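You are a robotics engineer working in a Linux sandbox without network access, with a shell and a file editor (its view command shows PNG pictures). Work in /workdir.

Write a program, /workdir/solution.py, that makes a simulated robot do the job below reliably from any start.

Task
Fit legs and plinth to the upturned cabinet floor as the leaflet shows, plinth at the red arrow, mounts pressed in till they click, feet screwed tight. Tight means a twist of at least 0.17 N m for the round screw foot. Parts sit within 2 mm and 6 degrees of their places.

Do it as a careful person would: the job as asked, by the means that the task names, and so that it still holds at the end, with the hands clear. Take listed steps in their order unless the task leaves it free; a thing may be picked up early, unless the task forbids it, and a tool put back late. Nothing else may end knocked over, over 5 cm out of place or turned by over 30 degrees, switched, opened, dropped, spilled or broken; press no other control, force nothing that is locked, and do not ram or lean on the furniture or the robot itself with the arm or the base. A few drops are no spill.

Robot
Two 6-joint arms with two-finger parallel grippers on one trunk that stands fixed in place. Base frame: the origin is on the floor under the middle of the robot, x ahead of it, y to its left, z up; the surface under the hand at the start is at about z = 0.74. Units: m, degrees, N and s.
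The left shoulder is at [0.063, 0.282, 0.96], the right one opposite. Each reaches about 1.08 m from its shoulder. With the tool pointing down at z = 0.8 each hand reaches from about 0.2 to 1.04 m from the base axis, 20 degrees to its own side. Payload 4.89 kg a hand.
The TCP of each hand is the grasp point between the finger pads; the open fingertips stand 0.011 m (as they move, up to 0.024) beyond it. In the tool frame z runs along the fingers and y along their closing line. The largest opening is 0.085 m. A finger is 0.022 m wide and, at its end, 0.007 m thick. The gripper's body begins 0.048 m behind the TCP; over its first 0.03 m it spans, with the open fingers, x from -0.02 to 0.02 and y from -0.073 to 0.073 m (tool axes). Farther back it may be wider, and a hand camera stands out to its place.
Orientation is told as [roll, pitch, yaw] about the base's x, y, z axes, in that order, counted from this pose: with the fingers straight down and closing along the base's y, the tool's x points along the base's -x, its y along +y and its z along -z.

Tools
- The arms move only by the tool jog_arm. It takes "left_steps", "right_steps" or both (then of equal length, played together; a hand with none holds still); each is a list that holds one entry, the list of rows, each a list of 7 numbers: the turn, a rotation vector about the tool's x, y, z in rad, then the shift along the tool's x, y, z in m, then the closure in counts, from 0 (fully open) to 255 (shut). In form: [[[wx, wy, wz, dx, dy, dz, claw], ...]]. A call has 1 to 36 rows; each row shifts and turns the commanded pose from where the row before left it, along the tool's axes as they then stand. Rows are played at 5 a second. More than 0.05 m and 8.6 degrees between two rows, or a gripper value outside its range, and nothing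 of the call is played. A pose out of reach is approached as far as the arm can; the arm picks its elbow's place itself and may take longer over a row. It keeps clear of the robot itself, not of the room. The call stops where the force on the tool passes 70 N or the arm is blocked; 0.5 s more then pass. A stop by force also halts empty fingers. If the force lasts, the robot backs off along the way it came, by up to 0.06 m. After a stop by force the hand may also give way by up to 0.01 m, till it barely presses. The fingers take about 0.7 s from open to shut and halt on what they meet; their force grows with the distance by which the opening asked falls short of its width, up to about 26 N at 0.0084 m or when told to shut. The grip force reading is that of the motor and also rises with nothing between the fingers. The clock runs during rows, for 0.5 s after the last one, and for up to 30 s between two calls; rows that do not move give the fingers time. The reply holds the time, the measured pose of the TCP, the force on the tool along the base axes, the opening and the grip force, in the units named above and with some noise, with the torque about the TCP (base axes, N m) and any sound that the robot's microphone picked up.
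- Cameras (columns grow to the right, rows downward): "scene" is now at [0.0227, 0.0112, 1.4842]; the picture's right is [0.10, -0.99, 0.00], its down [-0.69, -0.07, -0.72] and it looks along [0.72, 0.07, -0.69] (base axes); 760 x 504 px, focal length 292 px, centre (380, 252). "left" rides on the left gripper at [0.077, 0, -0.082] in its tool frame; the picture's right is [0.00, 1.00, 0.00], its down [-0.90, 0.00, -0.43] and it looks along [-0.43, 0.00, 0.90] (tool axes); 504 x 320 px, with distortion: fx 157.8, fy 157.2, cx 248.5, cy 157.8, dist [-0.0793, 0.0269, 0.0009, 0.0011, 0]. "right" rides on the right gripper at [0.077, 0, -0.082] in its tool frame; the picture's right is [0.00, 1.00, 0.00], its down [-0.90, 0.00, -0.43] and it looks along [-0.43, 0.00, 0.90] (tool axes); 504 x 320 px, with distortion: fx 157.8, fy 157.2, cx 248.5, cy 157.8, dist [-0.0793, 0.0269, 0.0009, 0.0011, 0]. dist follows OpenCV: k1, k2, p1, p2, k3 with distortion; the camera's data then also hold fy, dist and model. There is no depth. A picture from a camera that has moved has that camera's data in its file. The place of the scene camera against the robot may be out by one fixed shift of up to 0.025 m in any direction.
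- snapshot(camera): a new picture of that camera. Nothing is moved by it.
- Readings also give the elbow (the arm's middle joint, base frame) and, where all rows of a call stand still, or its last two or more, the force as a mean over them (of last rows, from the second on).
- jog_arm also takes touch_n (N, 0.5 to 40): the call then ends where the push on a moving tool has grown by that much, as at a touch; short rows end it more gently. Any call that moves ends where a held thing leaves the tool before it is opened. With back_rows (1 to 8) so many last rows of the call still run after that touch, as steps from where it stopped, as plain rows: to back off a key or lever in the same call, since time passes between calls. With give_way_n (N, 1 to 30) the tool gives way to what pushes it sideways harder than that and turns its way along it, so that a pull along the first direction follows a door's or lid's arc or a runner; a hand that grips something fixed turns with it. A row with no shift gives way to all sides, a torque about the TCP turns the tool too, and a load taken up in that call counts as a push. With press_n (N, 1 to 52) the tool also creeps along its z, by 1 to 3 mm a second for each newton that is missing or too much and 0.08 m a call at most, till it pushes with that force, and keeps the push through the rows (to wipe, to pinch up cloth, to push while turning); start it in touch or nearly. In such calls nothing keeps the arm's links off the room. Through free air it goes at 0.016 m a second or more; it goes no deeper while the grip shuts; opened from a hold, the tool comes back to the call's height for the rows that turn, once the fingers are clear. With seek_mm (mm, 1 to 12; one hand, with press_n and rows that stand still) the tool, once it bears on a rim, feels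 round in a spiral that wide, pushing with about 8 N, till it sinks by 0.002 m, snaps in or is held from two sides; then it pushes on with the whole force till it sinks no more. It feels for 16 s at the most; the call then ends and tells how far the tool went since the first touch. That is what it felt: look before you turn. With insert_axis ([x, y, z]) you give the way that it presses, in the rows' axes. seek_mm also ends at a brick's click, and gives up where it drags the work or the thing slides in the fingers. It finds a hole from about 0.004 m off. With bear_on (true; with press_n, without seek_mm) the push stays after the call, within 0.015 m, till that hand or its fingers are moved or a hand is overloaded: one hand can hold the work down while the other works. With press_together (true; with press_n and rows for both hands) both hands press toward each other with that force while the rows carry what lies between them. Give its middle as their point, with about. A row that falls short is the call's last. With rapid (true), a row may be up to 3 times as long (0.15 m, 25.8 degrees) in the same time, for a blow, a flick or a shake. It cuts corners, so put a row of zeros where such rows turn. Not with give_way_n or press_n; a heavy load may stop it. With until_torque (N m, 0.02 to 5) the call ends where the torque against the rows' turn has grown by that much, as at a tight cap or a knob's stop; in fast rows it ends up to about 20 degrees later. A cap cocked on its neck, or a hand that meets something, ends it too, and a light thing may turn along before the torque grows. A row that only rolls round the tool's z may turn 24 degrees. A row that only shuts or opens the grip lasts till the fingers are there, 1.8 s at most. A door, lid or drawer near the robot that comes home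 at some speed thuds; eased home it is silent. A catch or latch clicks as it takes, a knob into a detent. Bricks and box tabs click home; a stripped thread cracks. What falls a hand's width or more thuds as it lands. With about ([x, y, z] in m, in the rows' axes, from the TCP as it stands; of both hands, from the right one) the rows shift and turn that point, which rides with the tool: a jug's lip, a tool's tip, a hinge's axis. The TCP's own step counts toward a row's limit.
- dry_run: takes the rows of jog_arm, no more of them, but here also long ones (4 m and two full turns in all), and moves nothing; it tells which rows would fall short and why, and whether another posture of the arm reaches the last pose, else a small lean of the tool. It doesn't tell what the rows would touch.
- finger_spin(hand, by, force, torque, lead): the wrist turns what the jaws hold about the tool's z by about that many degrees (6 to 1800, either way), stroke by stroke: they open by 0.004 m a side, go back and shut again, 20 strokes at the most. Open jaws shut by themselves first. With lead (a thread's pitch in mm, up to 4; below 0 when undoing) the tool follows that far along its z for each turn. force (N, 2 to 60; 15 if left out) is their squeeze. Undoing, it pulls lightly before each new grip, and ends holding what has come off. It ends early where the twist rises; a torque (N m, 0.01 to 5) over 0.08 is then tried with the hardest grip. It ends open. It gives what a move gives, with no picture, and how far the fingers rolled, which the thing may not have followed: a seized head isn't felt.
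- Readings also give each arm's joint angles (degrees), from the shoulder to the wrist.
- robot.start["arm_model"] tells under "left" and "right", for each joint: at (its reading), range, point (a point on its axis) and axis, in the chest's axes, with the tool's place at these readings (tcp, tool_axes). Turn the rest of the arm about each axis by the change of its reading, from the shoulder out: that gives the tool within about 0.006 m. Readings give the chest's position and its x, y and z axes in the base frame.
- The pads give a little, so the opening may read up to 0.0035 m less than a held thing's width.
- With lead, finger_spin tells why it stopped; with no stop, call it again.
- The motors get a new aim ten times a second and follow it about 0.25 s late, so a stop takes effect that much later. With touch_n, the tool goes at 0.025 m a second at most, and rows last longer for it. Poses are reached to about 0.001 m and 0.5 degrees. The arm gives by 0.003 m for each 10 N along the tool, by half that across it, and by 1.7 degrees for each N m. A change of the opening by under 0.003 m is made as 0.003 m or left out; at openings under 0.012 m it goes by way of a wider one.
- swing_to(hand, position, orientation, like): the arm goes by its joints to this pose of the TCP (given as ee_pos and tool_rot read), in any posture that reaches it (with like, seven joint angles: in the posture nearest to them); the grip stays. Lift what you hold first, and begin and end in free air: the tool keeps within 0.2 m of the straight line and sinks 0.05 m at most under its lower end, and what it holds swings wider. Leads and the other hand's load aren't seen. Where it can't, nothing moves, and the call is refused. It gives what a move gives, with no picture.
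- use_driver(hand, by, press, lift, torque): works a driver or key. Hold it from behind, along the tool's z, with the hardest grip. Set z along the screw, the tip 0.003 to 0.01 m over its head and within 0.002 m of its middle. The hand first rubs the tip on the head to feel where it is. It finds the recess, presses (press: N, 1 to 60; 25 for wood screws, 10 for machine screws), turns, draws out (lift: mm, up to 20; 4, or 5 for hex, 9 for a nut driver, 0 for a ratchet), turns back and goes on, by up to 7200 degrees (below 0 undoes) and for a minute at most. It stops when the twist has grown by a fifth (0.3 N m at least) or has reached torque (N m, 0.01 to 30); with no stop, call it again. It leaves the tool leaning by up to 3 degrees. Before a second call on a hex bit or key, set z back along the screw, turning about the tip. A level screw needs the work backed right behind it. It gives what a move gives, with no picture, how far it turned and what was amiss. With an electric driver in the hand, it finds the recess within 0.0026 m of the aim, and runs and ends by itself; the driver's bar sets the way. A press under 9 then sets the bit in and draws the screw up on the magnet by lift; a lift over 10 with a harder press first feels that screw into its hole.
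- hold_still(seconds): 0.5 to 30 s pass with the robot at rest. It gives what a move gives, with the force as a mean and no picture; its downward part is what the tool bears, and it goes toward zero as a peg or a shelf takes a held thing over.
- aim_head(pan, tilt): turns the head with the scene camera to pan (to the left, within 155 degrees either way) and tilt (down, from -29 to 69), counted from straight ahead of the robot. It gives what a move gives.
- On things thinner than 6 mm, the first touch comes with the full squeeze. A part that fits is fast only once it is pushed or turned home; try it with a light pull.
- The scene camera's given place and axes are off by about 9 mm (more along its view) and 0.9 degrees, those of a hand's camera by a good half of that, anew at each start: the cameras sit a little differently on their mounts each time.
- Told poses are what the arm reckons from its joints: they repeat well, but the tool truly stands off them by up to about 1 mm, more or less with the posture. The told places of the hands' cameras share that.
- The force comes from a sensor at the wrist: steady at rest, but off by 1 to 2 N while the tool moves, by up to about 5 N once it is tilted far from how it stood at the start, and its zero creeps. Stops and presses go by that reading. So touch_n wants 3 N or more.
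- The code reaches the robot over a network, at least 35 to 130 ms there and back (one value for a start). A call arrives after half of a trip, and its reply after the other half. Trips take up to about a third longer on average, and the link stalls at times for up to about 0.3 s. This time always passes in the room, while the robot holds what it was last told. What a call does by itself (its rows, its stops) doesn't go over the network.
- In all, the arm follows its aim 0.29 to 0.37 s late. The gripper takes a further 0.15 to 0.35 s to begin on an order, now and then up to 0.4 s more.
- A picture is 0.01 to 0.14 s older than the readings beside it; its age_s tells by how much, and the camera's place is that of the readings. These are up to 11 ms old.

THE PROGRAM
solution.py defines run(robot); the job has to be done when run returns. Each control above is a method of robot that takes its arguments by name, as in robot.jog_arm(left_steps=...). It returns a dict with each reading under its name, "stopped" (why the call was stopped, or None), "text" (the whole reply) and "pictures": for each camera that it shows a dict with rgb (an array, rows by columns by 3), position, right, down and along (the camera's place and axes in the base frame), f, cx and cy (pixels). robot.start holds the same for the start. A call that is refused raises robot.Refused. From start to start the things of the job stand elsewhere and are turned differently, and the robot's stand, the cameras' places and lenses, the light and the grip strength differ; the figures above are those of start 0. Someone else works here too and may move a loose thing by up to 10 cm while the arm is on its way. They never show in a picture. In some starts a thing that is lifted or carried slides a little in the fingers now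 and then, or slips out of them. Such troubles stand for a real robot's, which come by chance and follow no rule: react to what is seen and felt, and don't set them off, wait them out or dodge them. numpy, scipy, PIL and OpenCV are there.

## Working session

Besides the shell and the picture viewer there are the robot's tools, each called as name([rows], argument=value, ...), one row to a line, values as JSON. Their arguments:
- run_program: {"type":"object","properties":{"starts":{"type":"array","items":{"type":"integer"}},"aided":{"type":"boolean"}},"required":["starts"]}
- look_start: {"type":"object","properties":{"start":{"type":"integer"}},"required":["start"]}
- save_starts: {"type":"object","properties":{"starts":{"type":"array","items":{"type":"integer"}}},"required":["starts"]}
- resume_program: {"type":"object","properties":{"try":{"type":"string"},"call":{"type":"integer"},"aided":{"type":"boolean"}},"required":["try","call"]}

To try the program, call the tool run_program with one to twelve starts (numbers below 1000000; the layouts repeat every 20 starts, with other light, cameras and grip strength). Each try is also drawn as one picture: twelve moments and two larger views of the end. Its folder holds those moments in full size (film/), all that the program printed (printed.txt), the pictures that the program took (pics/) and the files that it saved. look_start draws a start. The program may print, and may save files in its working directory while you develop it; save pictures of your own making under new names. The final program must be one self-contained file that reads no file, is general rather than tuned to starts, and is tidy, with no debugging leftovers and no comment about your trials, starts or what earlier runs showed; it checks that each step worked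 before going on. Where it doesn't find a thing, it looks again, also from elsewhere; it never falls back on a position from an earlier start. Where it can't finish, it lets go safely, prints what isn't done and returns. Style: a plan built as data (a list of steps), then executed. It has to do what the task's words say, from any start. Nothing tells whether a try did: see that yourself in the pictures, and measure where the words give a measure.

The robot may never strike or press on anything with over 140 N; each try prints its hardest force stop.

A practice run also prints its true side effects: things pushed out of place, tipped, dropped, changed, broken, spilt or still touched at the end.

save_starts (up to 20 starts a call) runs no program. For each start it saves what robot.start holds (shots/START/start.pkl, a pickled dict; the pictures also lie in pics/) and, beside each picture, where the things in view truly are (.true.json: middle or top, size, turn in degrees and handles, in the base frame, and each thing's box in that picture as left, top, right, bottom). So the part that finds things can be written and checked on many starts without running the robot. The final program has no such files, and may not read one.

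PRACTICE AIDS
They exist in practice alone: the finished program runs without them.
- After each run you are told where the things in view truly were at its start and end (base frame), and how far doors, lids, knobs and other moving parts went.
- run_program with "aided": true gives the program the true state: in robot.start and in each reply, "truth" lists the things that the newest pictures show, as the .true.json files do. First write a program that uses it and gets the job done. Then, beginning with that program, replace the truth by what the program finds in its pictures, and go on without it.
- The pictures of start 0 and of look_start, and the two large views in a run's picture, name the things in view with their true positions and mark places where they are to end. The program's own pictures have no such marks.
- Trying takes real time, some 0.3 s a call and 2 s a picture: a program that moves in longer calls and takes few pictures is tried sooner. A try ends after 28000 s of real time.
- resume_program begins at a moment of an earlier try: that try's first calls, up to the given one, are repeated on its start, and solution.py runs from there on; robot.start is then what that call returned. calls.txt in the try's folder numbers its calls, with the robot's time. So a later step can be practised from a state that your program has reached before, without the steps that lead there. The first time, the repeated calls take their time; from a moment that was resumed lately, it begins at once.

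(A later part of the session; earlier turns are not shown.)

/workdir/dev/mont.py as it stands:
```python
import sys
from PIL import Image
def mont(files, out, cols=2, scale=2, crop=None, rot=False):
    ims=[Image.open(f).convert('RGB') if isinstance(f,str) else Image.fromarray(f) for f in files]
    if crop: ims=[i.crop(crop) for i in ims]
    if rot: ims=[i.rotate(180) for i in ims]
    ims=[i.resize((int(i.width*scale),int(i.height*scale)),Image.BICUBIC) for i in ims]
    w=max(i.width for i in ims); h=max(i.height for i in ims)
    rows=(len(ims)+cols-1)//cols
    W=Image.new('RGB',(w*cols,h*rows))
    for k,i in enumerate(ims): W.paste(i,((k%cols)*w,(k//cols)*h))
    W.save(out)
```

```bash
cd /workdir && cat dev/m2_vision.py
```

```text
# ------------------------------------------------------------------ vision

def ramp(x, low, high):
    return np.clip((x - low) / (high - low), 0, 1)


def fingertip(gap):
    """How far the fingertips stand beyond the TCP at this opening."""
    return np.sqrt(0.0575 ** 2 - (gap / 2 - 0.0055) ** 2) - 0.033


class View:
    """One picture, its corrected camera, and the colour and edge maps drawn from it."""

    def __init__(self, picture, offset=np.zeros(6), white=np.ones(3), tool=None, gap=None):
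        self.picture, self.white, self.tool, self.gap = picture, white, tool, gap
        self.told = np.eye(4)
        self.told[:3] = np.column_stack([picture[k] for k in ("right", "down", "along", "position")])
        self.focal = np.array([picture["f"], picture.get("fy", picture["f"])])
        self.centre = np.array([picture["cx"], picture["cy"]])
        self.dist = np.array(picture.get("dist", np.zeros(5)), float)
        self.size = np.array(picture["rgb"].shape[1::-1])
        self.correct(offset)

    def correct(self, offset):
        self.pose = self.told @ shift(*offset[:3]) @ twist(offset[3:])
        self.eye = self.pose[:3, 3]

    def project(self, points):
        c = (points - self.eye) @ self.pose[:3, :3]
        depth = np.maximum(c[..., 2], 0.005)
        x, y = np.clip(c[..., 0] / depth, -4, 4), np.clip(c[..., 1] / depth, -4, 4)
        k1, k2, p1, p2, k3 = self.dist
        r = x * x + y * y
        bulge = np.maximum(1 + r * (k1 + r * (k2 + r * k3)), 0.6)
        bent = np.stack([x * bulge + 2 * p1 * x * y + p2 * (r + 2 * x * x),
                         y * bulge + 2 * p2 * x * y + p1 * (r + 2 * y * y)], -1)
        return bent * self.focal + self.centre

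    def slopes(self, points):
        """Pixels of the points, and the pixels that each moves by per metre along the base axes."""
        pixels = self.project(points[..., None, :] + np.vstack([np.zeros(3), np.eye(3) * 1e-5]))
        return pixels[..., 0, :], (pixels[..., 1:, :] - pixels[..., :1, :]) / 1e-5

    def on_level(self, pixels, z):
        rays = cv2.undistortPoints(((pixels - self.centre) / self.focal)[:, None], np.eye(3), self.dist)[:, 0]
        rays = np.column_stack([rays, np.ones(len(rays))]) @ self.pose[:3, :3].T
        return self.eye + rays * (z - self.eye[2]) / rays[:, 2:]

    def index(self, pixels):
        """Flat indices into the maps; pixels outside the picture fall on its blanked border."""
        u = np.clip(pixels + 0.5, 0, self.size - 1).astype(np.int32)
        return u[..., 1] * self.size[0] + u[..., 0]

    def free(self):
        """1 where the picture shows the room, 0 on its border and on the hand's own fingers."""
        mask = np.zeros(self.size[::-1], np.uint8)
        mask[2:-2, 2:-2] = 1
        if self.tool is not None:
            half, tip = self.gap / 2, fingertip(self.gap)
            blocks = [((-0.0115, 0.0115), (half, half + 0.008), (tip - 0.04, tip)),
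                      ((-0.0125, 0.0125), (half, half + 0.013), (tip - 0.04, tip - 0.018)),
                      ((-0.02, 0.02), (half + 0.003, half + 0.034), (-0.06, tip - 0.036)),
                      ((-0.038, 0.038), (0, 0.075), (-0.075, -0.047))]
            for block, side in itertools.product(blocks, (1, -1)):
                corners = np.array(list(itertools.product(*block))) * (1, side, 1)
                pixels = np.clip(self.project(apply(self.tool, corners)), -3000, 3000).round().astype(np.int32)
                cv2.fillConvexPoly(mask, cv2.convexHull(pixels), 0)
            mask = cv2.erode(mask, np.ones((3, 3), np.uint8))
        return mask.ravel()

    def colours(self):
        """Brightness and two colour differences, after white balance."""
        r, g, b = cv2.split(self.picture["rgb"] / self.white.astype(np.float32))
        return np.dstack([(r + g + b) / 3, 1.2 * (r - g), 1.2 * (b - g)])

    def tones(self):
        """For each tone, how well each pixel fits it (0 to 255)."""
        rgb = cv2.GaussianBlur(self.picture["rgb"] / self.white.astype(np.float32), (0, 0), 0.7).reshape(-1, 3)
        red, blue = np.log((rgb[:, ::2] + 18) / (rgb[:, 1:2] + 18)).T
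        greenness, warmth, light = -(red + blue) / 2, red - blue, rgb.mean(1)
        bench = (greenness > 0.07) & (red < -0.06) & (self.free > 0)
        level, tint = (np.median(light[bench]), np.median(greenness[bench])) if bench.sum() > 1500 else (120, 0.15)
        light = light / np.clip(level, 80, 200)
        green = ramp(greenness, 0.35 * tint, 0.7 * tint) * ramp(-red, 0, 0.05)
        warm = ramp(warmth, 0.12, 0.3)
        plain = (1 - green) * (1 - warm)
        orange = ramp(red + 0.25 * np.minimum(light, 1), 0.5, 0.65)
        dark = (1 - ramp(light, 0.42, 0.7)) * np.maximum(plain, 1 - ramp(light, 0.12, 0.25))
        maps = [dark, plain * ramp(light, 0.15, 0.45) * (1 - ramp(light, 1.45, 1.7)), orange, green,
                plain * ramp(light, 0.9, 1.15), warm * (1 - orange), 0.7 + 0 * light]
        return (np.array(maps) * 255).astype(np.uint8) * self.free

    def grain(self):
        """Edge strength (up to 1) with twice the edge normal's angle, as a complex number for each pixel."""
        smooth = cv2.GaussianBlur(self.colours, (0, 0), 0.8)
        dx, dy = cv2.Sobel(smooth, -1, 1, 0) / 8, cv2.Sobel(smooth, -1, 0, 1) / 8
        tensor = np.dstack([(dx * dx - dy * dy).sum(2), 2 * (dx * dy).sum(2)])
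        tensor /= norm(tensor, axis=2, keepdims=True) + 16
        return cv2.GaussianBlur(tensor, (0, 0), 0.8).view(np.complex64).ravel() * self.free

    def shows(self, shape, pose):
        """The share of a shape's outer points that falls in the free part of this picture."""
        return self.free[self.index(self.project(apply(pose, shape.skin[::8])))].mean()


class Part:
    """A thing on the bench: its shape, its pose, and how well that matched the pictures."""

    def __init__(self, shape, pose, score=0.0):
        self.shape, self.pose, self.score = shape, pose, score
        self.site = None

    @property
    def middle(self):
        return apply(self.pose, self.shape.middle)

    def distance(self, points):
        return self.shape.distance((points - self.pose[:3, 3]) @ self.pose[:3, :3])


def visible(shape, pose, view, others):
    """The shape's aspect in a view, less what the fingers and the other parts hide."""
    edges, outline, skin = shape.aspect(apply(inv(pose), view.eye))
    points = apply(pose, np.vstack([shape.points[edges], shape.skin[skin]]))
    keep = view.free[view.index(view.project(points))] > 0
    middle = apply(pose, shape.middle)
    sight = unit(view.eye - middle)
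    for other in others:
        offset = other.middle - middle
        if norm(offset - sight * max(offset @ sight, 0)) < shape.radius + other.shape.radius:
            back = inv(other.pose)
            keep &= ~other.shape.blocking(apply(back, points), apply(back, view.eye))[0]
    return edges[keep[:len(edges)]], outline[keep[:len(edges)]], skin[keep[len(edges):]]


def edge_normals(shape, edges, rotation, slopes):
    """Picture normals of the edge samples, pointing outward on the outline."""
    along = ((shape.tangents[edges] @ rotation)[..., None] * slopes).sum(-2)
    normals = unit(along[..., ::-1] * (-1, 1))
    outward = (((shape.n1 + shape.n2)[edges] @ rotation)[..., None] * slopes).sum(-2)
    return normals * np.where((normals * outward).sum(-1, keepdims=True) < 0, -1, 1)


def find_edges(view, pixels, normals, tones, reach):
    """The best edge within reach pixels along each normal: its offset and how much to trust it.

    Where a tone is given (not SHINY), the edge should have that tone on its inner side.
    """
    steps = np.arange(-reach - 1.5, reach + 1.6, 0.5)
    lines = pixels[:, None] + normals[:, None] * steps[:, None]
    profile = sum(cv2.remap(view.colours, (lines + k * normals[:, None, ::-1] * (-1, 1)).astype(np.float32), None,
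                            cv2.INTER_CUBIC if reach <= 2 else cv2.INTER_LINEAR) for k in (-1, 0, 1)) / 3
    rise = norm(profile[:, 4:] - profile[:, :-4], axis=2)
    before, peak, after = rise[:, :-2], rise[:, 1:-1], rise[:, 2:]
    index = view.index(lines)
    member = view.tones[tones[:, None], index] / 255
    fitting = np.where((tones == SHINY)[:, None], 1, 0.3 + 0.7 * member[:, :-6] * (1 - 0.6 * member[:, 6:]))
    worth = ((peak >= before) & (peak > after)) * peak / (peak + 12) * fitting * view.free[index[:, 6:]]
    best = np.arange(len(pixels)), (worth * np.exp(-(steps[3:-3] / reach) ** 2)).argmax(1)
    fine = 0.25 * (before - after)[best] / np.minimum((before - 2 * peak + after)[best], -1e-6)
    return steps[3:-3][best[1]] + np.clip(fine, -0.5, 0.5), worth[best] * peak[best] / (peak[best] + 15)


def refine(shape, pose, views, others=(), reaches=(4, 3, 3, 2, 2, 1.5, 1), slack=(9, 9, 9, 20, 20, 20), axes=None):
    """Pulls a pose onto the edges in the views; slack (mm, degrees) is how far it may be off along the axes."""
    axes = np.eye(3) if axes is None else axes[:3, :3]
    spread = np.r_[np.array(slack[:3]) * MM, np.radians(slack[3:])]
    first = Part(shape, pose)
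    for count, reach in enumerate(reaches):
        if count % 2 == 0:
            aspects = [visible(shape, pose, view, others) for view in views]
        middle, rows = apply(pose, shape.middle), []
        for view, (edges, outline, _) in zip(views, aspects):
            if len(edges) > 8:
                points = apply(pose, shape.points[edges])
                pixels, slopes = view.slopes(points)
                normals = edge_normals(shape, edges, pose[:3, :3].T, slopes)
                push = (slopes * normals[:, None]).sum(2)
                found = find_edges(view, pixels, normals, np.where(outline, shape.edge_tones[edges], SHINY), reach)
                rows.append(np.column_stack([push @ axes, np.cross(points - middle, push) @ axes, *found]))
        if not rows:
            break
        rows = np.vstack(rows)
        J, offsets, trust = rows[:, :6] * spread, rows[:, 6], rows[:, 7]
        drift = np.r_[(middle - first.middle) @ axes, rotvec_of(pose @ inv(first.pose)) @ axes] / spread
        step = np.zeros(6)
        for _ in range(4):
            weights = trust / (1 + ((offsets - J @ step) / (0.35 * reach)) ** 2) / max(reach - 1, 1)
            step = np.linalg.solve((J.T * weights) @ J + np.eye(6), J.T @ (weights * offsets) - drift)
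        step *= spread
        pose = shift(*(middle + axes @ step[:3])) @ twist(axes @ step[3:]) @ shift(*-middle) @ pose
    return pose


def match(shape, pose, views, others=()):
    """How well a pose fits the views, from 0 to 1: edges in place, the right tone inside, another tone outside."""
    sums, counts = np.zeros(3), np.full(3, 5.0)
    for view in views:
        edges, outline, skin = visible(shape, pose, view, others)
        if len(edges) > 8:
            pixels, slopes = view.slopes(apply(pose, shape.points[edges]))
            normals = edge_normals(shape, edges, pose[:3, :3].T, slopes)
            offsets, trust = find_edges(view, pixels, normals, np.full(len(edges), SHINY), 2)
            aligned = (view.grain[view.index(pixels)] * (normals @ (1, -1j)) ** 2).real
            hits = np.exp(-(offsets / 0.9) ** 2) * ramp(trust, 0.03, 0.3) * ramp(aligned, -0.1, 0.15)
            inside = view.tones[shape.skin_tones[skin], view.index(view.project(apply(pose, shape.skin[skin])))] / 255
            outside = view.tones[shape.edge_tones[edges], view.index(pixels + 2.5 * normals)][outline] / 255
            sums += hits.sum(), inside.sum(), (1 - outside).sum()
            counts += len(hits), len(inside), len(outside)
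    edge, inside, outside = sums / counts
    return edge * (0.2 + 0.8 * inside) * (1 if shape.tone == GREEN else 0.6 + 0.4 * outside)


def guesses(shape, spot, views, turns=None, spread=12 * MM, levels=(0, 9 * MM, 20 * MM), count=4):
    """The best few of many rough poses near a spot: each way of resting, at every heading, on each level."""
    if turns is None:
        turns = [turn("z", yaw) @ rest for rest in shape.rests
                 for yaw in np.arange(0, 360 / shape.symmetry if abs(rest[2, 2]) > 0.99 else 360, 15)]
    R = np.array(turns)[:, :3, :3].transpose(0, 2, 1)
    origins = np.column_stack([spot[:2] - (shape.middle @ R)[:, :2], TABLE_Z - (shape.corners @ R)[..., 2].min(1)])
    steps = np.linspace(-spread, spread, 7)
    moves = np.array(list(itertools.product(steps, steps, levels)))
    scores = np.zeros((len(R), len(moves)))
    for view in views:
        eyes = (R @ (view.eye - origins)[..., None])[..., 0]
        edges, outline, skin = map(np.array, zip(*map(shape.rough_aspect, eyes)))
        slopes = view.slopes(np.r_[spot[:2], TABLE_Z + 0.025])[1]
        offsets = np.round(moves @ slopes).astype(np.int32) @ np.array([1, view.size[0]], np.int32)

        def lookup(maps, points, nudge=0.0, layer=0):
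            index = view.index(view.project(points @ R + origins[:, None]) + nudge) + layer * len(view.free)
            return maps.take(index.astype(np.int32)[..., None] + offsets, mode="clip")

        phases = (edge_normals(shape, edges, R, slopes) @ (1, -1j)).astype(np.complex64) ** 2
        scores += (phases[:, None] @ lookup(view.grain, shape.points[edges]))[:, 0].real / edges.shape[1]
        scores += lookup(view.tones, shape.skin[skin], 0, shape.skin_tones[skin]).mean(1, np.float32) * 0.5 / 255
        nudge = 3 * edge_normals(shape, outline, R, slopes)
        scores -= lookup(view.tones, shape.points[outline], nudge, shape.tone).mean(1, np.float32) * 0.2 / 255
    poses = []
    for k in np.argsort(-scores.max(1))[:30]:
        pose = placed(turns[k], origins[k] + moves[scores[k].argmax()])
        if len(poses) < count and all(apart(pose, twin)[1] > 20 for p in poses for twin in shape.alike(p)):
            poses.append(pose)
    return poses


def best_views(views, point, count):
    """The nearest views that show the surroundings of a point."""
    around = point + np.vstack([np.eye(3), -np.eye(3)]) * 0.02
    showing = [v for v in views if v.free[v.index(v.project(around))].sum() >= 5]
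    return sorted(showing, key=lambda v: norm(v.eye - point))[:count]


def best_fit(shape, poses, views, others=()):
    """The part that comes of refining the most promising of several rough poses."""
    poses = [refine(shape, pose, views, others, (4, 3, 2, 2)) for pose in poses]
    pose = max(poses, key=lambda p: match(shape, p, views, others))
    pose = refine(shape, pose, views, others, (2, 2, 1.5, 1))
    return Part(shape, pose, match(shape, pose, views, others))


def plan_grid(centre, half_x, half_y, z, pitch):
    x, y = np.meshgrid(np.arange(-half_x, half_x, pitch), np.arange(-half_y, half_y, pitch), indexing="ij")
    return np.dstack([x + centre[0], y + centre[1], np.full_like(x, z)])


def peaks(scores, width, least):
    """Indices of the local maxima above least, best first."""
    found = np.argwhere((scores == ndimage.maximum_filter(scores, width)) & (scores > least))
    return sorted(map(tuple, found), key=lambda k: -scores[k])


def blobs(views, tone, centre, reach):
    """Spots within reach (x, y) of centre where the views agree on a small lump of this tone."""
    grids = np.array([plan_grid(centre, *reach, TABLE_Z + h * MM, 5 * MM) for h in (17, 30, 43, 65)])
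    votes, voters = np.zeros((2, *grids.shape[:3]), np.float32)
    for view in views:
        index = view.index(view.project(grids))
        weight = view.free[index] * ramp(norm(grids - view.eye, axis=-1), 0.6, 0.35)
        votes += weight * view.tones[tone][index] / 255
        voters += weight
    share = (votes / (voters + 0.3)) ** 2
    lumps = (ndimage.gaussian_filter(share, (0, 2, 2)) - ndimage.gaussian_filter(share, (0, 7, 7))).max(0)
    return [grids[1][k] for k in peaks(lumps, 7, 0.05)]


def outline_guesses(shape, views, centre, reach, count=3):
    """Rough poses of a long shape: where the rim of its top matches the edges that the views agree on."""
    found = []
    for rest, level in itertools.product(shape.rests, (0, 9 * MM, 20 * MM)):
        points, tangents = apply(rest, shape.points), shape.tangents @ rest[:3, :3].T
        low, high = points[:, 2].min(), points[:, 2].max()
        rim = (points[:, 2] > high - 3 * MM) & (np.abs(tangents[:, 2]) < 0.3)
        grid = plan_grid(centre, *reach, TABLE_Z + level + high - low, 4 * MM)
        votes, voters = np.zeros(grid.shape[:2], np.complex64), 0.5
        for view in views:
            pixels = view.project(grid)
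            index = view.index(pixels)
            across, along = (np.gradient(pixels, axis=k) @ (1, 1j) for k in (0, 1))
            grain = view.grain[index]
            normal = np.exp(-0.5j * np.angle(grain))
            weight = view.free[index] * ramp(norm(grid - view.eye, axis=-1), 0.6, 0.35)
            votes += weight * np.abs(grain) * np.exp(2j * np.angle((normal * across).real + 1j * (normal * along).real))
            voters += weight
        spectrum = np.fft.fft2((votes / voters).astype(np.complex64))
        for yaw in range(0, 360 if shape.symmetry == 1 or abs(rest[2, 2]) < 0.5 else 180, 4):
            spin = np.exp(1j * np.radians(yaw))
            cells = points[rim, :2] @ (1, 1j) * spin / (4 * MM)
            stencil = np.zeros(grid.shape[:2], np.complex64)
            np.add.at(stencil, (cells.real.round().astype(int), cells.imag.round().astype(int)),
                      -(tangents[rim, :2] @ (1, 1j) * spin) ** 2 / rim.sum())
            scores = np.fft.ifft2(spectrum * np.fft.fft2(stencil).conj()).real
            k = np.unravel_index(scores.argmax(), scores.shape)
            found.append((scores[k], placed(turn("z", yaw) @ rest, grid[k] - UP * high)))
    poses = []
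    for _, pose in sorted(found, key=lambda f: -f[0]):
        if len(poses) < count and all(apart(pose, p)[0] > 0.02 or apart(pose, p)[1] > 15 for p in poses):
            poses.append(pose)
    return poses
```

```bash
cd /workdir && cat dev/m3_find.py dev/m4_arm.py
```

```text
def find_floor(view):
    """The floor's rough pose in a wide picture, and how well it matched: a white square with a red arrow."""
    grid = plan_grid((0.85, 0), 0.5, 0.6, FLOOR_Z, 4 * MM)
    plan = cv2.remap(view.picture["rgb"], view.project(grid).astype(np.float32), None, cv2.INTER_LINEAR).astype(np.float32)
    bright = np.percentile(plan.min(2), 98)
    white, red = ramp(plan.min(2) / bright, 0.7, 0.85), ramp((plan[..., 0] - plan[..., 1]) / bright, 0.15, 0.35)
    stencil, found = plan_grid((0, 0), 0.226, 0.226, 0, 4 * MM), []
    for yaw in range(0, 360, 3):
        x, y, _ = np.moveaxis(apply(turn("z", -yaw), stencil), 2, 0)
        out = np.maximum(abs(x), abs(y))
        inside, around, arrow = (np.float32(m / m.sum()) for m in (
            (out > 0.11) & (out < 0.138), (out > 0.143) & (out < 0.16), np.hypot(x, y + 0.095) < 0.02))
        scores = cv2.filter2D(white, -1, inside - around) + 2 * np.minimum(cv2.filter2D(red, -1, arrow), 0.2)
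        k = np.unravel_index(scores.argmax(), scores.shape)
        found.append((scores[k], placed(turn("z", yaw), grid[k])))
    return max(found, key=lambda f: f[0])


def dots(view):
    """Pixels of the small dark dots on light ground."""
    grey = view.picture["rgb"].astype(np.float32).mean(2)
    free = view.free.reshape(grey.shape)
    ground = cv2.morphologyEx(grey, cv2.MORPH_CLOSE, np.ones((19, 19), np.uint8))
    depth = (ground - grey) / np.maximum(ground, 1)
    labels, _ = ndimage.label((depth > 0.3) & (ground > 110))
    found = []
    for k, window in enumerate(ndimage.find_objects(labels), 1):
        window = tuple(slice(max(s.start - 3, 0), s.stop + 3) for s in window)
        dot = labels[window] == k
        if dot.sum() > 4 and max(dot.shape) < 25 and free[window].all() and depth[window].max() > 0.4:
            weights = np.clip(depth[window] - 0.08, 0, 0.4) * ndimage.binary_dilation(dot, np.ones((3, 3)))
            found.append(np.add(ndimage.center_of_mass(weights), [s.start for s in window])[::-1])
    return np.reshape(found, (-1, 2))


def hole_sightings(view, floor, reach):
    """Pairs (hole, pixel) of the floor's holes in a view; the floor may lie that far from the pose given."""
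    pixels = dots(view)
    if len(pixels) == 0:
        return []
    best, pairs = 0, []
    for yaw, rise in itertools.product(np.linspace(-90, 90, 9) * reach, np.linspace(-0.25, 0.25, 9) * reach):
        offsets = (apply(turn("z", yaw) @ inv(floor), view.on_level(pixels, floor[2, 3] + rise))[:, None] - HOLES)[..., :2]
        for offset in offsets[norm(offsets, axis=2) < reach]:
            misses = norm(offsets - offset, axis=2)
            score = np.maximum(1 - misses.min(0) / (9 * MM), 0).sum() - 0.5 * norm(offset) / reach
            if score > best:
                best, pairs = score, [(k, pixels[misses[:, k].argmin()]) for k in np.flatnonzero(misses.min(0) < 7 * MM)]
    return pairs


def calibrate(views, floor):
    """Finds a hand camera's offset and the floor's pose from the holes in several views of that camera.

    Returns the offset, the pose and the number of sightings that agree with them.
    """
    sightings = [(view, *map(np.array, zip(*pairs))) for view in views
                 if len(pairs := hole_sightings(view, floor, 0.08)) >= 4]
    spread = np.r_[5 * MM, 5 * MM, 9 * MM, [0.01] * 3, 0.1, 0.1, 1 * MM, 0.2]

    def floor_of(x):
        return floor @ shift(*(x * spread)[6:9]) @ twist(UP * x[9] * spread[9])

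    def misses(x):
        for view in views:
            view.correct((x * spread)[:6])
        return np.concatenate([np.zeros(0)] + [(view.project(apply(floor_of(x), HOLES[holes])) - pixels).ravel()
                                               for view, holes, pixels in sightings])

    x = np.zeros(10)
    for tolerance in (100, 30, 8, 3, 1, 0.5, 0.4, 0.4):
        now = misses(x)
        J = np.column_stack([(misses(x + 1e-4 * e) - now) / 1e-4 for e in np.eye(10)])
        weights = 25 / (1 + (now / tolerance) ** 2)
        x -= np.linalg.solve((J.T * weights) @ J + np.eye(10), J.T @ (weights * now) + x)
    return (x * spread)[:6], floor_of(x), (norm(misses(x).reshape(-1, 2), axis=1) < 0.7).sum()


def white_of(views, floor):
    """A camera's colour cast, from the pixels of the white floor that are not burnt out."""
    points = apply(floor, plan_grid((0, 0), 0.13, 0.13, 0, 6 * MM).reshape(-1, 3))
    colours = []
    for view in views:
        index = view.index(view.project(points))
        smooth = cv2.blur(view.picture["rgb"], (3, 3)).reshape(-1, 3)
        colours.append(smooth[index[view.free[index] > 0]].astype(float))
    colours = np.vstack(colours)
    usable = colours[(colours.max(1) < 247) & (colours.min(1) > 0.75 * np.median(colours.min(1)))]
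    return np.median(usable / usable.mean(1, keepdims=True), 0) if len(usable) > 50 else np.ones(3)


def slide(shape, pose, views, reach, yaws):
    """The pose within reach on the same level, and turned by one of the yaws, whose edges fit the views best."""
    steps = np.arange(-reach, reach + MM, 3 * MM)
    moves = np.array(list(itertools.product(steps, steps, [0])))
    middle = apply(pose, shape.middle)
    poses = [shift(*middle) @ turn("z", yaw) @ shift(*-middle) @ pose for yaw in yaws]
    scores = np.zeros((len(poses), len(moves)))
    for view in views:
        edges = visible(shape, pose, view, ())[0]
        edges = edges[::len(edges) // 120 + 1]
        for score, turned in zip(scores, poses):
            pixels, slopes = view.slopes(apply(turned, shape.points[edges]))
            phases = (edge_normals(shape, edges, turned[:3, :3].T, slopes) @ (1, -1j)) ** 2
            score += (phases @ view.grain[view.index(pixels[:, None] + moves @ slopes)]).real
    best = np.unravel_index(scores.argmax(), scores.shape)
    return shift(*moves[best[1]]) @ poses[best[0]]


def find_board(shape, views, pose, reach):
    """Finds a tray or the leaflet within reach of a pose, by its tone lying just inside its rim and not outside."""
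    board, step = shape.solids[0], reach / 8
    rim = np.array([p for p in itertools.product(*[np.linspace(-1, 1, 9) if h > 0.05 else [0] for h in board.half])
                    if np.abs(p).max() == 1])
    probes = apply(board.frame, np.array([rim * (board.half - step), rim * (board.half + step)]))
    moves = np.array(list(itertools.product(np.arange(-8, 9) * step, np.arange(-8, 9) * step, [0])))
    poses = [pose @ turn("z", yaw) for yaw in range(-18, 19, 3)]
    points = np.array([apply(p, probes) for p in poses])[:, None] + moves[:, None, None]
    scores = 0
    for view in views:
        index = view.index(view.project(points))
        tone = view.tones[shape.tone][index].astype(np.float32)
        scores += ((tone[:, :, 0] - tone[:, :, 1]) * view.free[index].all(2)).mean(2)
    best = np.unravel_index(scores.argmax(), scores.shape)
    pose = slide(shape, shift(*moves[best[1]]) @ poses[best[0]], views, 0.042, np.linspace(-4, 4, 7))
    pose = refine(shape, pose, views, (), (3, 2, 2, 1.5), (4, 4, 1, 0.2, 0.2, 1.5))
    return Part(shape, pose, match(shape, pose, views))


# -------------------------------------------------------------------- arms

OPEN = 0.085
CAMERA = np.array([0.077, 0, -0.082])
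DOWN = np.diag([-1.0, 1, -1, 1])


def hand_balls(gap):
    """Balls (x, y, z, radius) in the tool frame that fill the fingers, the gripper and its camera."""
    half, tip = gap / 2 / MM, fingertip(gap) / MM
    finger = [(x, half + 3.5, tip - z, 3.5) for x in (-7.8, -2.6, 2.6, 7.8) for z in (3.2, 8, 13, 18)]
    finger += [(x, half + 6.5, tip - z, 6.5) for x in (-5.5, 5.5) for z in (24, 32)]
    finger += [(x, half + 15, tip - 44, 13) for x in (-4, 4)]
    finger += [(x, (half + 15) * (1 - f) + 45 * f, (tip - 44) * (1 - f) - 80 * f, 16) for x in (-4, 4) for f in (0.4, 0.9)]
    finger += [(-7, 18, -63, 15), (7, 18, -63, 15), (0, 22, -95, 32), (88, 12, -102, 23), (-45, 12, -98, 19), (-45, 12, -122, 19)]
    balls = np.vstack([finger, np.multiply(finger, (1, -1, 1, 1)), [
        (0, 0, -68, 20), (0, 0, -100, 39), (0, 0, -135, 42), (0, 0, -175, 45),
        (58, 0, -120, 18)]])
    return balls * MM


def rotations(axis, angles):
    return Rotation.from_rotvec(np.outer(angles, axis)).as_matrix()


def swing(axis, a, b):
    """The angles about an axis from directions a to directions b."""
    return np.arctan2(np.cross(a, b) @ axis, (a * b).sum(-1) - (a @ axis) * (b @ axis))


class Arm:
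    """One arm: its kinematics, its readings, its plain moves and its camera."""

    def __init__(self, robot, side):
        self.robot, self.side, self.sign = robot, side, 1 if side == "left" else -1
        model, chest, joints = robot.start["arm_model"][side], robot.start["chest position"], [0, 1, 3, 4, 5, 6]
        self.at, self.limits = np.radians(model["at"])[joints], np.radians(model["range"])[joints]
        self.limits += np.radians([(5, -5), (5, -5), (8, -12), (8, -8), (200, -20), (4, -4)])
        self.points, self.axes = np.add(model["point"], chest)[joints], unit(np.array(model["axis"])[joints])
        self.rest = np.eye(4)
        self.rest[:3, :3] = Rotation.from_matrix(np.transpose(model["tool_axes"])).as_matrix()
        self.rest[:3, 3] = np.add(model["tcp"], chest)
        self.hand_length = (self.rest[:3, 3] - self.points[4]) @ self.rest[:3, 2]
        self.offset, self.white, self.claw = np.zeros(6), np.ones(3), 0
        self.part = self.grip = None
        self.read(robot.start)
        self.aim = self.pose

    def forward(self, q):
        """Tool poses for rows of joint angles, with the places of the joints."""
        R, t, joints = np.eye(3)[None], np.zeros((len(q), 3)), []
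        for point, axis, angles in zip(self.points, self.axes, (q - self.at).T):
            joints.append(R @ point + t)
            R = R @ rotations(axis, angles)
            t = joints[-1] - R @ point
        tools = np.tile(np.eye(4), (len(q), 1, 1))
        tools[:, :3, :3], tools[:, :3, 3] = R, t
        return tools @ self.rest, np.stack(joints, 1)

    def inverse(self, tools):
        """Joint angles for tool poses, in the posture of the start, and which of the poses are within reach."""
        P, A, (x0, _, z0, tcp) = self.points, self.axes, self.rest[:3].T

        def undo(axis, angles, *vectors):
            return [(rotations(axis, -angles) @ v[..., None])[..., 0] for v in vectors]

        def flat(v):
            return v - np.multiply.outer(v @ A[1], A[1])

        wrist0 = tcp - self.hand_length * z0
        x, z, wrist = tools[:, :3, 0], tools[:, :3, 2], tools[:, :3, 3] - self.hand_length * tools[:, :3, 2] - P[0]
        aside = (wrist0 - P[0]) @ A[1]
        ahead = np.sqrt(np.maximum(norm(wrist[:, :2], axis=1) ** 2 - aside ** 2, 0))
        pan = swing(A[0], np.outer(ahead, unit(flat(wrist0 - P[0]) * (1, 1, 0))) + aside * A[1], wrist)
        x, z, wrist = undo(A[0], pan, x, z, wrist)
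        link = unit(np.cross(A[1], z)) * np.sign(np.cross(A[1], z0) @ A[4])
        span = flat(wrist + P[0] - (wrist0 - P[4]) @ A[4] * link - P[1])
        upper, fore = flat(P[2] - P[1]), flat(P[3] - P[2])
        cosine = ((span ** 2).sum(1) - upper @ upper - fore @ fore) / (2 * norm(upper) * norm(fore))
        elbow = np.sign(swing(A[1], upper, fore)) * np.arccos(np.clip(cosine, -1, 1)) - swing(A[1], upper, fore)
        lift = swing(A[1], upper + rotations(A[1], elbow) @ fore, span)
        pitch = swing(A[1], A[4], link)
        x, z = undo(A[1], pitch, x, z)
        yaw = swing(A[4], z0, z)
        roll = swing(A[5], x0, *undo(A[4], yaw, x))
        q = self.at + np.column_stack([pan, lift, elbow * (A[2] @ A[1]), (pitch - lift - elbow) * (A[3] @ A[1]), yaw, roll])
        middle = self.limits.mean(1)
        q = (q - middle + np.pi) % (2 * np.pi) + middle - np.pi
        return q, ((q > self.limits[:, 0]) & (q < self.limits[:, 1])).all(1)

    def reaches(self, tool):
        return self.inverse(tool[None])[1][0]

    def balls(self, q, gap):
        """For rows of joint angles: the middles of balls that fill the hand, wrist and forearm, and their radii."""
        tools, joints = self.forward(q)
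        hand = hand_balls(gap)
        wrist = tools[:, :3, 3] - self.hand_length * tools[:, :3, 2]
        links = [a + (b - a) * f for a, b, fractions in (
            (wrist, joints[:, 4], (0, 0.5, 1, 1.15)), (joints[:, 4], joints[:, 3], (0.4, 0.8, 1.1)),
            (joints[:, 3], joints[:, 2], (0.15, 0.3, 0.45, 0.6))) for f in fractions]
        middles = hand[:, :3] @ tools[:, :3, :3].transpose(0, 2, 1) + tools[:, None, :3, 3]
        return np.concatenate([middles, np.stack(links, 1)], 1), np.r_[hand[:, 3], np.full(len(links), 0.058)]

    def read(self, reply):
        def value(name):
            return np.array(reply[f"{self.side}_{name}"], float)

        self.pose = placed(twist(Rotation.from_euler("xyz", value("tool_rot"), True).as_rotvec()) @ DOWN, value("ee_pos"))
        self.q = np.radians(value("joint angles"))[[0, 1, 3, 4, 5, 6]]
        self.force, self.torque, self.gap = value("contact_force"), value("torque"), float(value("finger_gap"))
        self.reply = reply
        return reply

    def play(self, poses, **options):
        """Moves the tool through poses that lie a row apart; returns why it was stopped, if it was."""
        steps = [inv(a) @ b for a, b in zip([self.aim, *poses], poses)]
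        rows = [[*map(float, rotvec_of(step)), *map(float, step[:3, 3]), self.claw] for step in steps]
        for first in range(0, len(rows), 36):
            reply = self.read(self.robot.jog_arm(**{f"{self.side}_steps": [rows[first:first + 36]]}, **options))
            self.aim = self.pose if reply["stopped"] or "press_n" in options else poses[-1]
            if reply["stopped"]:
                return reply["stopped"]

    def line(self, goal, stride=0.03, **options):
        """Moves the tool straight to a pose, by at most stride in a row."""
        distance, degrees = apart(self.aim, goal)
        count = int(max(distance / stride, degrees / 6)) + 1
        return self.play([between(self.aim, goal, (k + 1) / count) for k in range(count)], **options)

    def trim(self, goal):
        """Brings the tool exactly to a pose close by, in free air."""
        for _ in range(3):
            self.settle()
            distance, degrees = apart(self.pose, goal)
            if distance < 0.25 * MM and degrees < 0.25:
                break
            self.aim = self.pose
            self.line(goal)

    def settle(self, seconds=0.5):
        self.read(self.robot.hold_still(seconds=seconds))

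    def fingers(self, gap):
        """Opens the fingers to about that gap, or shuts them for a gap of 0."""
        self.claw = int(np.interp(gap, (0, OPEN), (255, 0)))
        self.play([self.aim])

    def look(self):
        self.settle()
        picture = self.robot.snapshot(camera=self.side)["pictures"][self.side]
        return View(picture, self.offset, self.white, self.pose, self.gap)
```

```bash
cd /workdir && cat dev/exp.py dev/lib.py dev/t_det.py
```

```text
exec(open('/workdir/dev/lib.py').read())
np.set_printoptions(suppress=True,linewidth=200,precision=3)
class Log:
    def __init__(s,robot): s.r=robot; s.start=robot.start; s.Refused=robot.Refused; s.loud=False
    def __getattr__(s,name):
        def f(**k):
            rep=getattr(s.r,name)(**k)
            if name!='snapshot' and (s.loud or rep.get('stopped')):
                extra=[l for l in rep['text'].split('\n') if not l.startswith(('left_','right_','t:','chest','head ','left joints','right joints'))]
                print('   >',name,{a:b for a,b in k.items() if 'steps' not in a},'t',rep['t'],'|',rep['stopped'],'|',extra,[a for a in rep if not a.startswith(('left','right','chest','head'))and a not in('t','text','stopped','pictures')])
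            return rep
        return f
def setup(robot,n):
    cal=pickle.load(open('/workdir/data/cal.pkl','rb'))[n]; d=pickle.load(open(f'/workdir/data/s{n}.pkl','rb'))
    r=Log(robot); robot.start.setdefault('arm_model',d['start']['arm_model'])
    A={s:Arm(r,s) for s in cal}
    for s in A: A[s].offset,A[s].floor,A[s].white=cal[s]
    return r,A['left'],A['right']
def st(A,tag=''): print(tag,pp(A.pose@DOWN),'F',A.force,'T',A.torque,'gap %.1f'%(A.gap*1e3),'grip',A.reply[A.side+'_grip_force'])
PICS=[]
def save(name='ov.png',cols=4):
    if PICS: mont(PICS,name,cols,1)
def find(A,shape,xy,yaws=(0,)):
    V=[]
    for dy,pitch in ((0,0),(.07,0),(-.07,0)):
        A.line(shift(xy[0]-.0,xy[1]+dy,.87)@DOWN,.045); V.append(A.look())
    p=best_fit(shape,guesses(shape,np.r_[xy,0],V,spread=9*MM),V)
    print('found',shape.name,'%.2f'%p.score,pp(p.pose)); PICS.append(closeup(V[0],p,120,3))
    return p
def inhand(A,shape,g,tag=''):
    v=A.look(); P=refine(shape,A.pose@g,[v],(),(3,2,2,1.5,1.5,1),(3,1,3,2,5,5),A.pose)
    g2=inv(A.pose)@P; print('inhand',tag,'%.2f'%match(shape,P,[v]),pp(placed(g2@inv(g),g2[:3,3]-g[:3,3])))
    PICS.append(closeup(v,Part(shape,P),120,3)); return g2,v
def pick(A,shape,xy,G0,width,near=None):
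    A.line(placed(A.aim,np.r_[A.aim[:2,3],.96]),.045); A.line(shift(*xy,.96)@DOWN,.045)
    V=[]; z=.9 if shape in(LEG,VENT) else .87
    for dy in (0,.07,-.07):
        A.line(shift(xy[0],xy[1]+dy,z)@DOWN,.045); V.append(A.look())
    p=best_fit(shape,[near] if near is not None else guesses(shape,np.r_[xy,0],V,[turn('z',a) for a in range(0,360,10)],spread=9*MM),V)
    print('found',shape.name,'%.2f'%p.score,pp(p.pose)); PICS.append(closeup(V[0],p,120,3))
    P=min(shape.alike(p.pose),key=lambda T:apart(T@G0,DOWN)[1]); G=P@G0
    A.fingers(width+.014); A.line(shift(z=.05)@G); A.trim(shift(z=.05)@G); A.line(G,touch_n=8); A.fingers(0); st(A,'shut'); g0=inv(A.pose)@P
    A.line(placed(A.aim,np.r_[A.aim[:2,3],.93])); g,v=inhand(A,shape,g0); return g
def bring(A,shape,g,goal,h):
    goal=min(shape.alike(goal),key=lambda T:apart(T@inv(g),DOWN)[1])
    T=shift(z=h+.01)@goal@inv(g); A.line(placed(T,np.r_[T[:2,3],.93]),.045); A.line(T); g,v=inhand(A,shape,g)
    A.trim(shift(z=h+.003)@goal@inv(g)); rel(A,g,goal,'pre'); return g,goal
def rel(A,g,goal,tag): print('  ',tag,pp(inv(goal)@A.pose@g),'F',A.force,'T',A.torque,'gap %.1f'%(A.gap*1e3),A.reply.get('heard',''))
def leave(A,shape,goal,width):
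    A.fingers(width+.014); A.line(shift(z=.05)@A.aim); v=A.look()
    P=refine(shape,goal,[v]); print('end',pp(inv(goal)@P)); PICS.append(closeup(v,Part(shape,P),120,3))
def top(z,w,yaw=90,y=0): return shift(0,y,z+fingertip(w))@turn('z',yaw)@DOWN
import glob, pickle, sys, time
sys.path.insert(0,'/workdir/dev')
from mont import mont
for _f in sorted(glob.glob('/workdir/dev/m[0-9]_*.py')):
    exec(compile(open(_f).read(), _f, 'exec'), globals())
def overlay(view, parts, others=None, sc=3, box=None, gamma=.8, col=(255,0,255)):
    im=view.picture['rgb']
    if box is None: box=(0,0,im.shape[1],im.shape[0])
    x0,y0,w,h=box
    im=cv2.warpAffine(im,np.array([[sc,0,-x0*sc],[0,sc,-y0*sc]],float),(int(w*sc),int(h*sc)),flags=cv2.INTER_CUBIC)
    im=(255*(im/255.)**gamma).astype(np.uint8)
    for p in parts:
        e,o,_=visible(p.shape,p.pose,view,[q for q in (parts if others is None else others) if q is not p])
        for q in (view.project(apply(p.pose,p.shape.points[e]))-(x0,y0))*sc:
            cv2.circle(im,(int(round(q[0])),int(round(q[1]))),1 if sc>2.5 else 0,col,-1)
    return im[::-1,::-1].copy() if view.tool is not None else im
def closeup(view, part, w=90, sc=4, others=(), h=None, **k):
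    h=h or w
    c=np.round(view.project(part.middle))
    return overlay(view,[part],others,sc,(c[0]-w/2,c[1]-h/2,w,h),**k)
def pp(T): return '%s %s'%(np.round(T[:3,3]*1e3,1),np.round(Rotation.from_matrix(T[:3,:3]).as_euler('xyz',degrees=True),1))

def toolT(s):
    T=np.eye(4); T[:3,:3]=s['R']; T[:3,3]=s['p']; return T

NAMES={'green plinth':PLINTH,'grey leg mount':MOUNT,'orange plinth catch':CATCH,'round screw foot':FOOT,'silver plinth vent':VENT,'square black leg':LEG}
def load(n,tags=('survey',)):
    d=pickle.load(open(f'/workdir/data/s{n}.pkl','rb')); cal=pickle.load(open('/workdir/data/cal.pkl','rb'))[n]
    V={side:[View(s,cal[side][0],cal[side][2],toolT(s),s['gap']) for s in d['shots'] if s['side']==side and s['tag'] in tags] for side in cal}
    return V,cal,[t for t in d['truth'] if t['name'] in NAMES]
exec(open('/workdir/dev/lib.py').read())
def candidates(views, c, reach, shapes):
    found=[]
    for tone,count in ((DARK,11),(GREY,7),(ORANGE,3)):
        for spot in blobs(views,tone,c,reach)[:count]:
            near=best_views(views,spot,4)
            if len(near)<2: continue
            for shape in shapes:
                if shape.tone==tone and shape not in (VENT,PLINTH):
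                    found.append(best_fit(shape,guesses(shape,spot,near,spread=18*MM,count=3),near))
    for shape in shapes:
        if shape in (VENT,PLINTH):
            for pose in outline_guesses(shape,views,c,reach,4):
                near=best_views(views,pose[:3,3],5)
                found.append(best_fit(shape,[pose],near))
    return found
res={}
for n in map(int,sys.argv[1:]):
    V,cal,T=load(n,('survey','cal'))
    F=cal['left'][1]
    for side,s in (('left',1),('right',-1)):
        t0=time.time()
        c=F[:3,3]+(0.02,s*0.36,0)
        C=candidates(V[side],c,(0.33,0.27),[MOUNT,LEG,CATCH,FOOT,VENT if s>0 else PLINTH])
        C.sort(key=lambda p:-p.score)
        print(n,side,'%.1f s'%(time.time()-t0))
        TT=[t for t in T if (t['centre'][1]-F[1,3])*s>0]; hit=set()
        for p in C:
            dd=[norm(p.middle-t['centre']) if NAMES[t['name']] is p.shape else 9 for t in TT]; k=int(np.argmin(dd))
            ok=dd[k]<0.012
            if ok: hit.add(k)
            if ok or p.score>0.3: print('   %-7s %.2f'%(p.shape.name,p.score),np.round(p.middle*1e3),'tilt %3.0f'%angle(p.pose[:3,2],UP),('OK %.1f tilt %d'%(dd[k]*1e3,TT[k]['tilt'])) if ok else '-----')
        for k,t in enumerate(TT):
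            if k not in hit: print('   MISSED',t['name'],t['centre'],t['yaw'],t['tilt'])
        res[n,side]=[(p.shape.name,p.pose,p.score) for p in C]
```

View /workdir/start0/pics/000_scene.png

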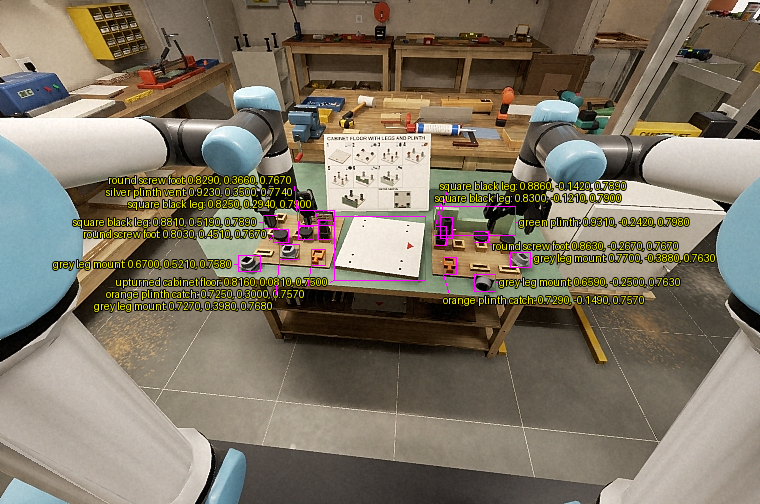

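```bash
cd /workdir && ls pics | head -50; cat runs/010_start106/printed.txt | cut -c1-420 | head -40; sed -n 1,30p all.txt
```

```text
a.png
b.png
g0.png
g1.png
g2.png
g3.png
   > finger_spin {'hand': 'right', 'by': 360, 'force': 15, 'torque': 0.25, 'lead': 3} t 424.1 | None | ['fingers rolled: 360.0', 'strokes: 4'] ['fingers rolled', 'strokes', 'truth']
   spin [-1.   3.8 15.3] [ 0.5 -0.2  0.4] F [ 0.1 -0.1 -0.1] T [0.   0.03 0.  ] gap 74.5 
   > hold_still {'seconds': 0.5} t 425.2 | None | [] ['truth']
foot [-0.  -0.  12.8] [ 0. -0.  0.]
   > finger_spin {'hand': 'right', 'by': 360, 'force': 15, 'torque': 0.25, 'lead': 3} t 457.6 | None | ['fingers rolled: 360.0', 'strokes: 4'] ['fingers rolled', 'strokes', 'truth']
   spin [-1.9  4.9 17.1] [-0.   0.8  0.4] F [ 0.2 -0.2  0.1] T [0.01 0.03 0.01] gap 74.5 
   > hold_still {'seconds': 0.5} t 458.7 | None | [] ['truth']
foot [ 0.  -0.  10.9] [0. 0. 0.]
   > finger_spin {'hand': 'right', 'by': 360, 'force': 15, 'torque': 0.25, 'lead': 3} t 480.3 | the grip shut on nothing | ['heard: pop', 'fingers rolled: 110.0', 'strokes: 2', 'stopped: the grip shut on nothing'] ['heard', 'fingers rolled', 'strokes', 'truth']
   spin [ 0.9  7.7 27.9] [ 2.7  3.  70.3] F [-0.3 -0.3  0. ] T [ 0.02 -0.04 -0.01] gap 0.0 pop
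   > hold_still {'seconds': 0.5} t 481.4 | None | [] ['truth']
foot [0.  0.  0.5] [-0.  0. -0.]
   > finger_spin {'hand': 'right', 'by': 360, 'force': 15, 'torque': 0.25, 'lead': 3} t 483.8 | the jaws are shut, and hold nothing | ['fingers rolled: 0.0', 'strokes: 0', 'stopped: the jaws are shut, and hold nothing'] ['fingers rolled', 'strokes', 'truth']
   spin [ 0.9  7.7 27.9] [ 2.7  3.  70.3] F [-0.3 -0.4  0.1] T [ 0.04 -0.03 -0.02] gap 0.0 
   > hold_still {'seconds': 0.5} t 484.9 | None | [] ['truth']
foot [0.  0.  0.4] [-0.  0. -0.]
   > finger_spin {'hand': 'right', 'by': 360, 'force': 15, 'torque': 0.25, 'lead': 3} t 487.3 | the jaws are shut, and hold nothing | ['fingers rolled: 0.0', 'strokes: 0', 'stopped: the jaws are shut, and hold nothing'] ['fingers rolled', 'strokes', 'truth']
   spin [ 0.9  7.7 27.9] [ 2.7  3.  70.3] F [-0.2 -0.4  0. ] T [ 0.04 -0.02 -0.02] gap 0.0 
   > hold_still {'seconds': 0.5} t 488.4 | None | [] ['truth']
foot [0.  0.  0.4] [-0.  0. -0.]
   > finger_spin {'hand': 'right', 'by': 360, 'force': 15, 'torque': 0.25, 'lead': 3} t 490.9 | the jaws are shut, and hold nothing | ['fingers rolled: 0.0', 'strokes: 0', 'stopped: the jaws are shut, and hold nothing'] ['fingers rolled', 'strokes', 'truth']
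   spin [ 0.9  7.7 27.9] [ 2.7  3.  70.3] F [-0.3 -0.3  0. ] T [ 0.03 -0.03 -0.02] gap 0.0 
   > hold_still {'seconds': 0.5} t 491.9 | None | [] ['truth']
foot [0.  0.  0.4] [-0.  0. -0.]
== start 0 16
  green plinth             [0.931, -0.242, 0.798] yaw -91.0 tilt 0 [0.749, 0.847]  
  grey leg mount           [0.659, -0.25, 0.763] yaw -107.0 tilt 96 [0.738, 0.788]  
  grey leg mount           [0.67, 0.521, 0.758] yaw -106.0 tilt 0 [0.74, 0.777]  
  grey leg mount           [0.727, 0.398, 0.768] yaw -90.0 tilt 0 [0.75, 0.787]  
  grey leg mount           [0.77, -0.388, 0.763] yaw 123.0 tilt 15 [0.737, 0.79]  
  orange plinth catch      [0.725, 0.3, 0.757] yaw -90.0 tilt 0 [0.749, 0.765]  
  orange plinth catch      [0.729, -0.149, 0.757] yaw -91.0 tilt 0 [0.749, 0.765]  
  round screw foot         [0.803, 0.451, 0.767] yaw -50.0 tilt 2 [0.748, 0.787]  
  round screw foot         [0.829, 0.366, 0.767] yaw 141.0 tilt 3 [0.747, 0.788]  
  round screw foot         [0.863, -0.267, 0.767] yaw 134.0 tilt 2 [0.748, 0.787]  
  silver plinth vent       [0.923, 0.35, 0.774] yaw -90.0 tilt 0 [0.749, 0.799]  
  square black leg         [0.825, 0.294, 0.79] yaw -90.0 tilt 0 [0.75, 0.831]  
  square black leg         [0.83, -0.121, 0.79] yaw -91.0 tilt 0 [0.75, 0.831]  
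  square black leg         [0.881, 0.519, 0.789] yaw 179.0 tilt 0 [0.749, 0.83]  
  square black leg         [0.886, -0.142, 0.789] yaw 10.0 tilt 0 [0.749, 0.83]  
  upturned cabinet floor   [0.816, 0.081, 0.75] yaw -5.0 tilt 0 [0.74, 0.76]  
== start 1 16
  green plinth             [0.825, -0.251, 0.789] yaw 87.0 tilt 0 [0.74, 0.838]  [0.28, 0.025, 0.098]
  grey leg mount           [0.503, -0.332, 0.763] yaw -100.0 tilt 96 [0.738, 0.788]  [0.056, 0.046, 0.037]
  grey leg mount           [0.515, 0.375, 0.763] yaw 176.0 tilt 13 [0.738, 0.788]  [0.056, 0.046, 0.037]
  grey leg mount           [0.581, -0.219, 0.768] yaw -56.0 tilt 0 [0.75, 0.787]  [0.056, 0.046, 0.037]
  grey leg mount           [0.607, 0.537, 0.762] yaw 105.0 tilt 27 [0.73, 0.795]  [0.056, 0.046, 0.037]
  orange plinth catch      [0.512, 0.293, 0.753] yaw -98.0 tilt 10 [0.74, 0.766]  [0.039, 0.059, 0.016]
  orange plinth catch      [0.57, -0.145, 0.757] yaw -90.0 tilt 0 [0.749, 0.765]  [0.039, 0.059, 0.016]
  round screw foot         [0.669, -0.262, 0.768] yaw -90.0 tilt 0 [0.75, 0.786]  [0.051, 0.051, 0.036]
  round screw foot         [0.675, 0.458, 0.767] yaw -74.0 tilt 3 [0.748, 0.787]  [0.051, 0.051, 0.036]
  round screw foot         [0.704, 0.541, 0.758] yaw 69.0 tilt 0 [0.74, 0.776]  [0.051, 0.051, 0.036]
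  silver plinth vent       [0.773, 0.35, 0.774] yaw -90.0 tilt 0 [0.749, 0.799]  [0.13, 0.022, 0.05]
  square black leg         [0.669, -0.184, 0.79] yaw -90.0 tilt 0 [0.75, 0.831]  [0.034, 0.034, 0.081]
```

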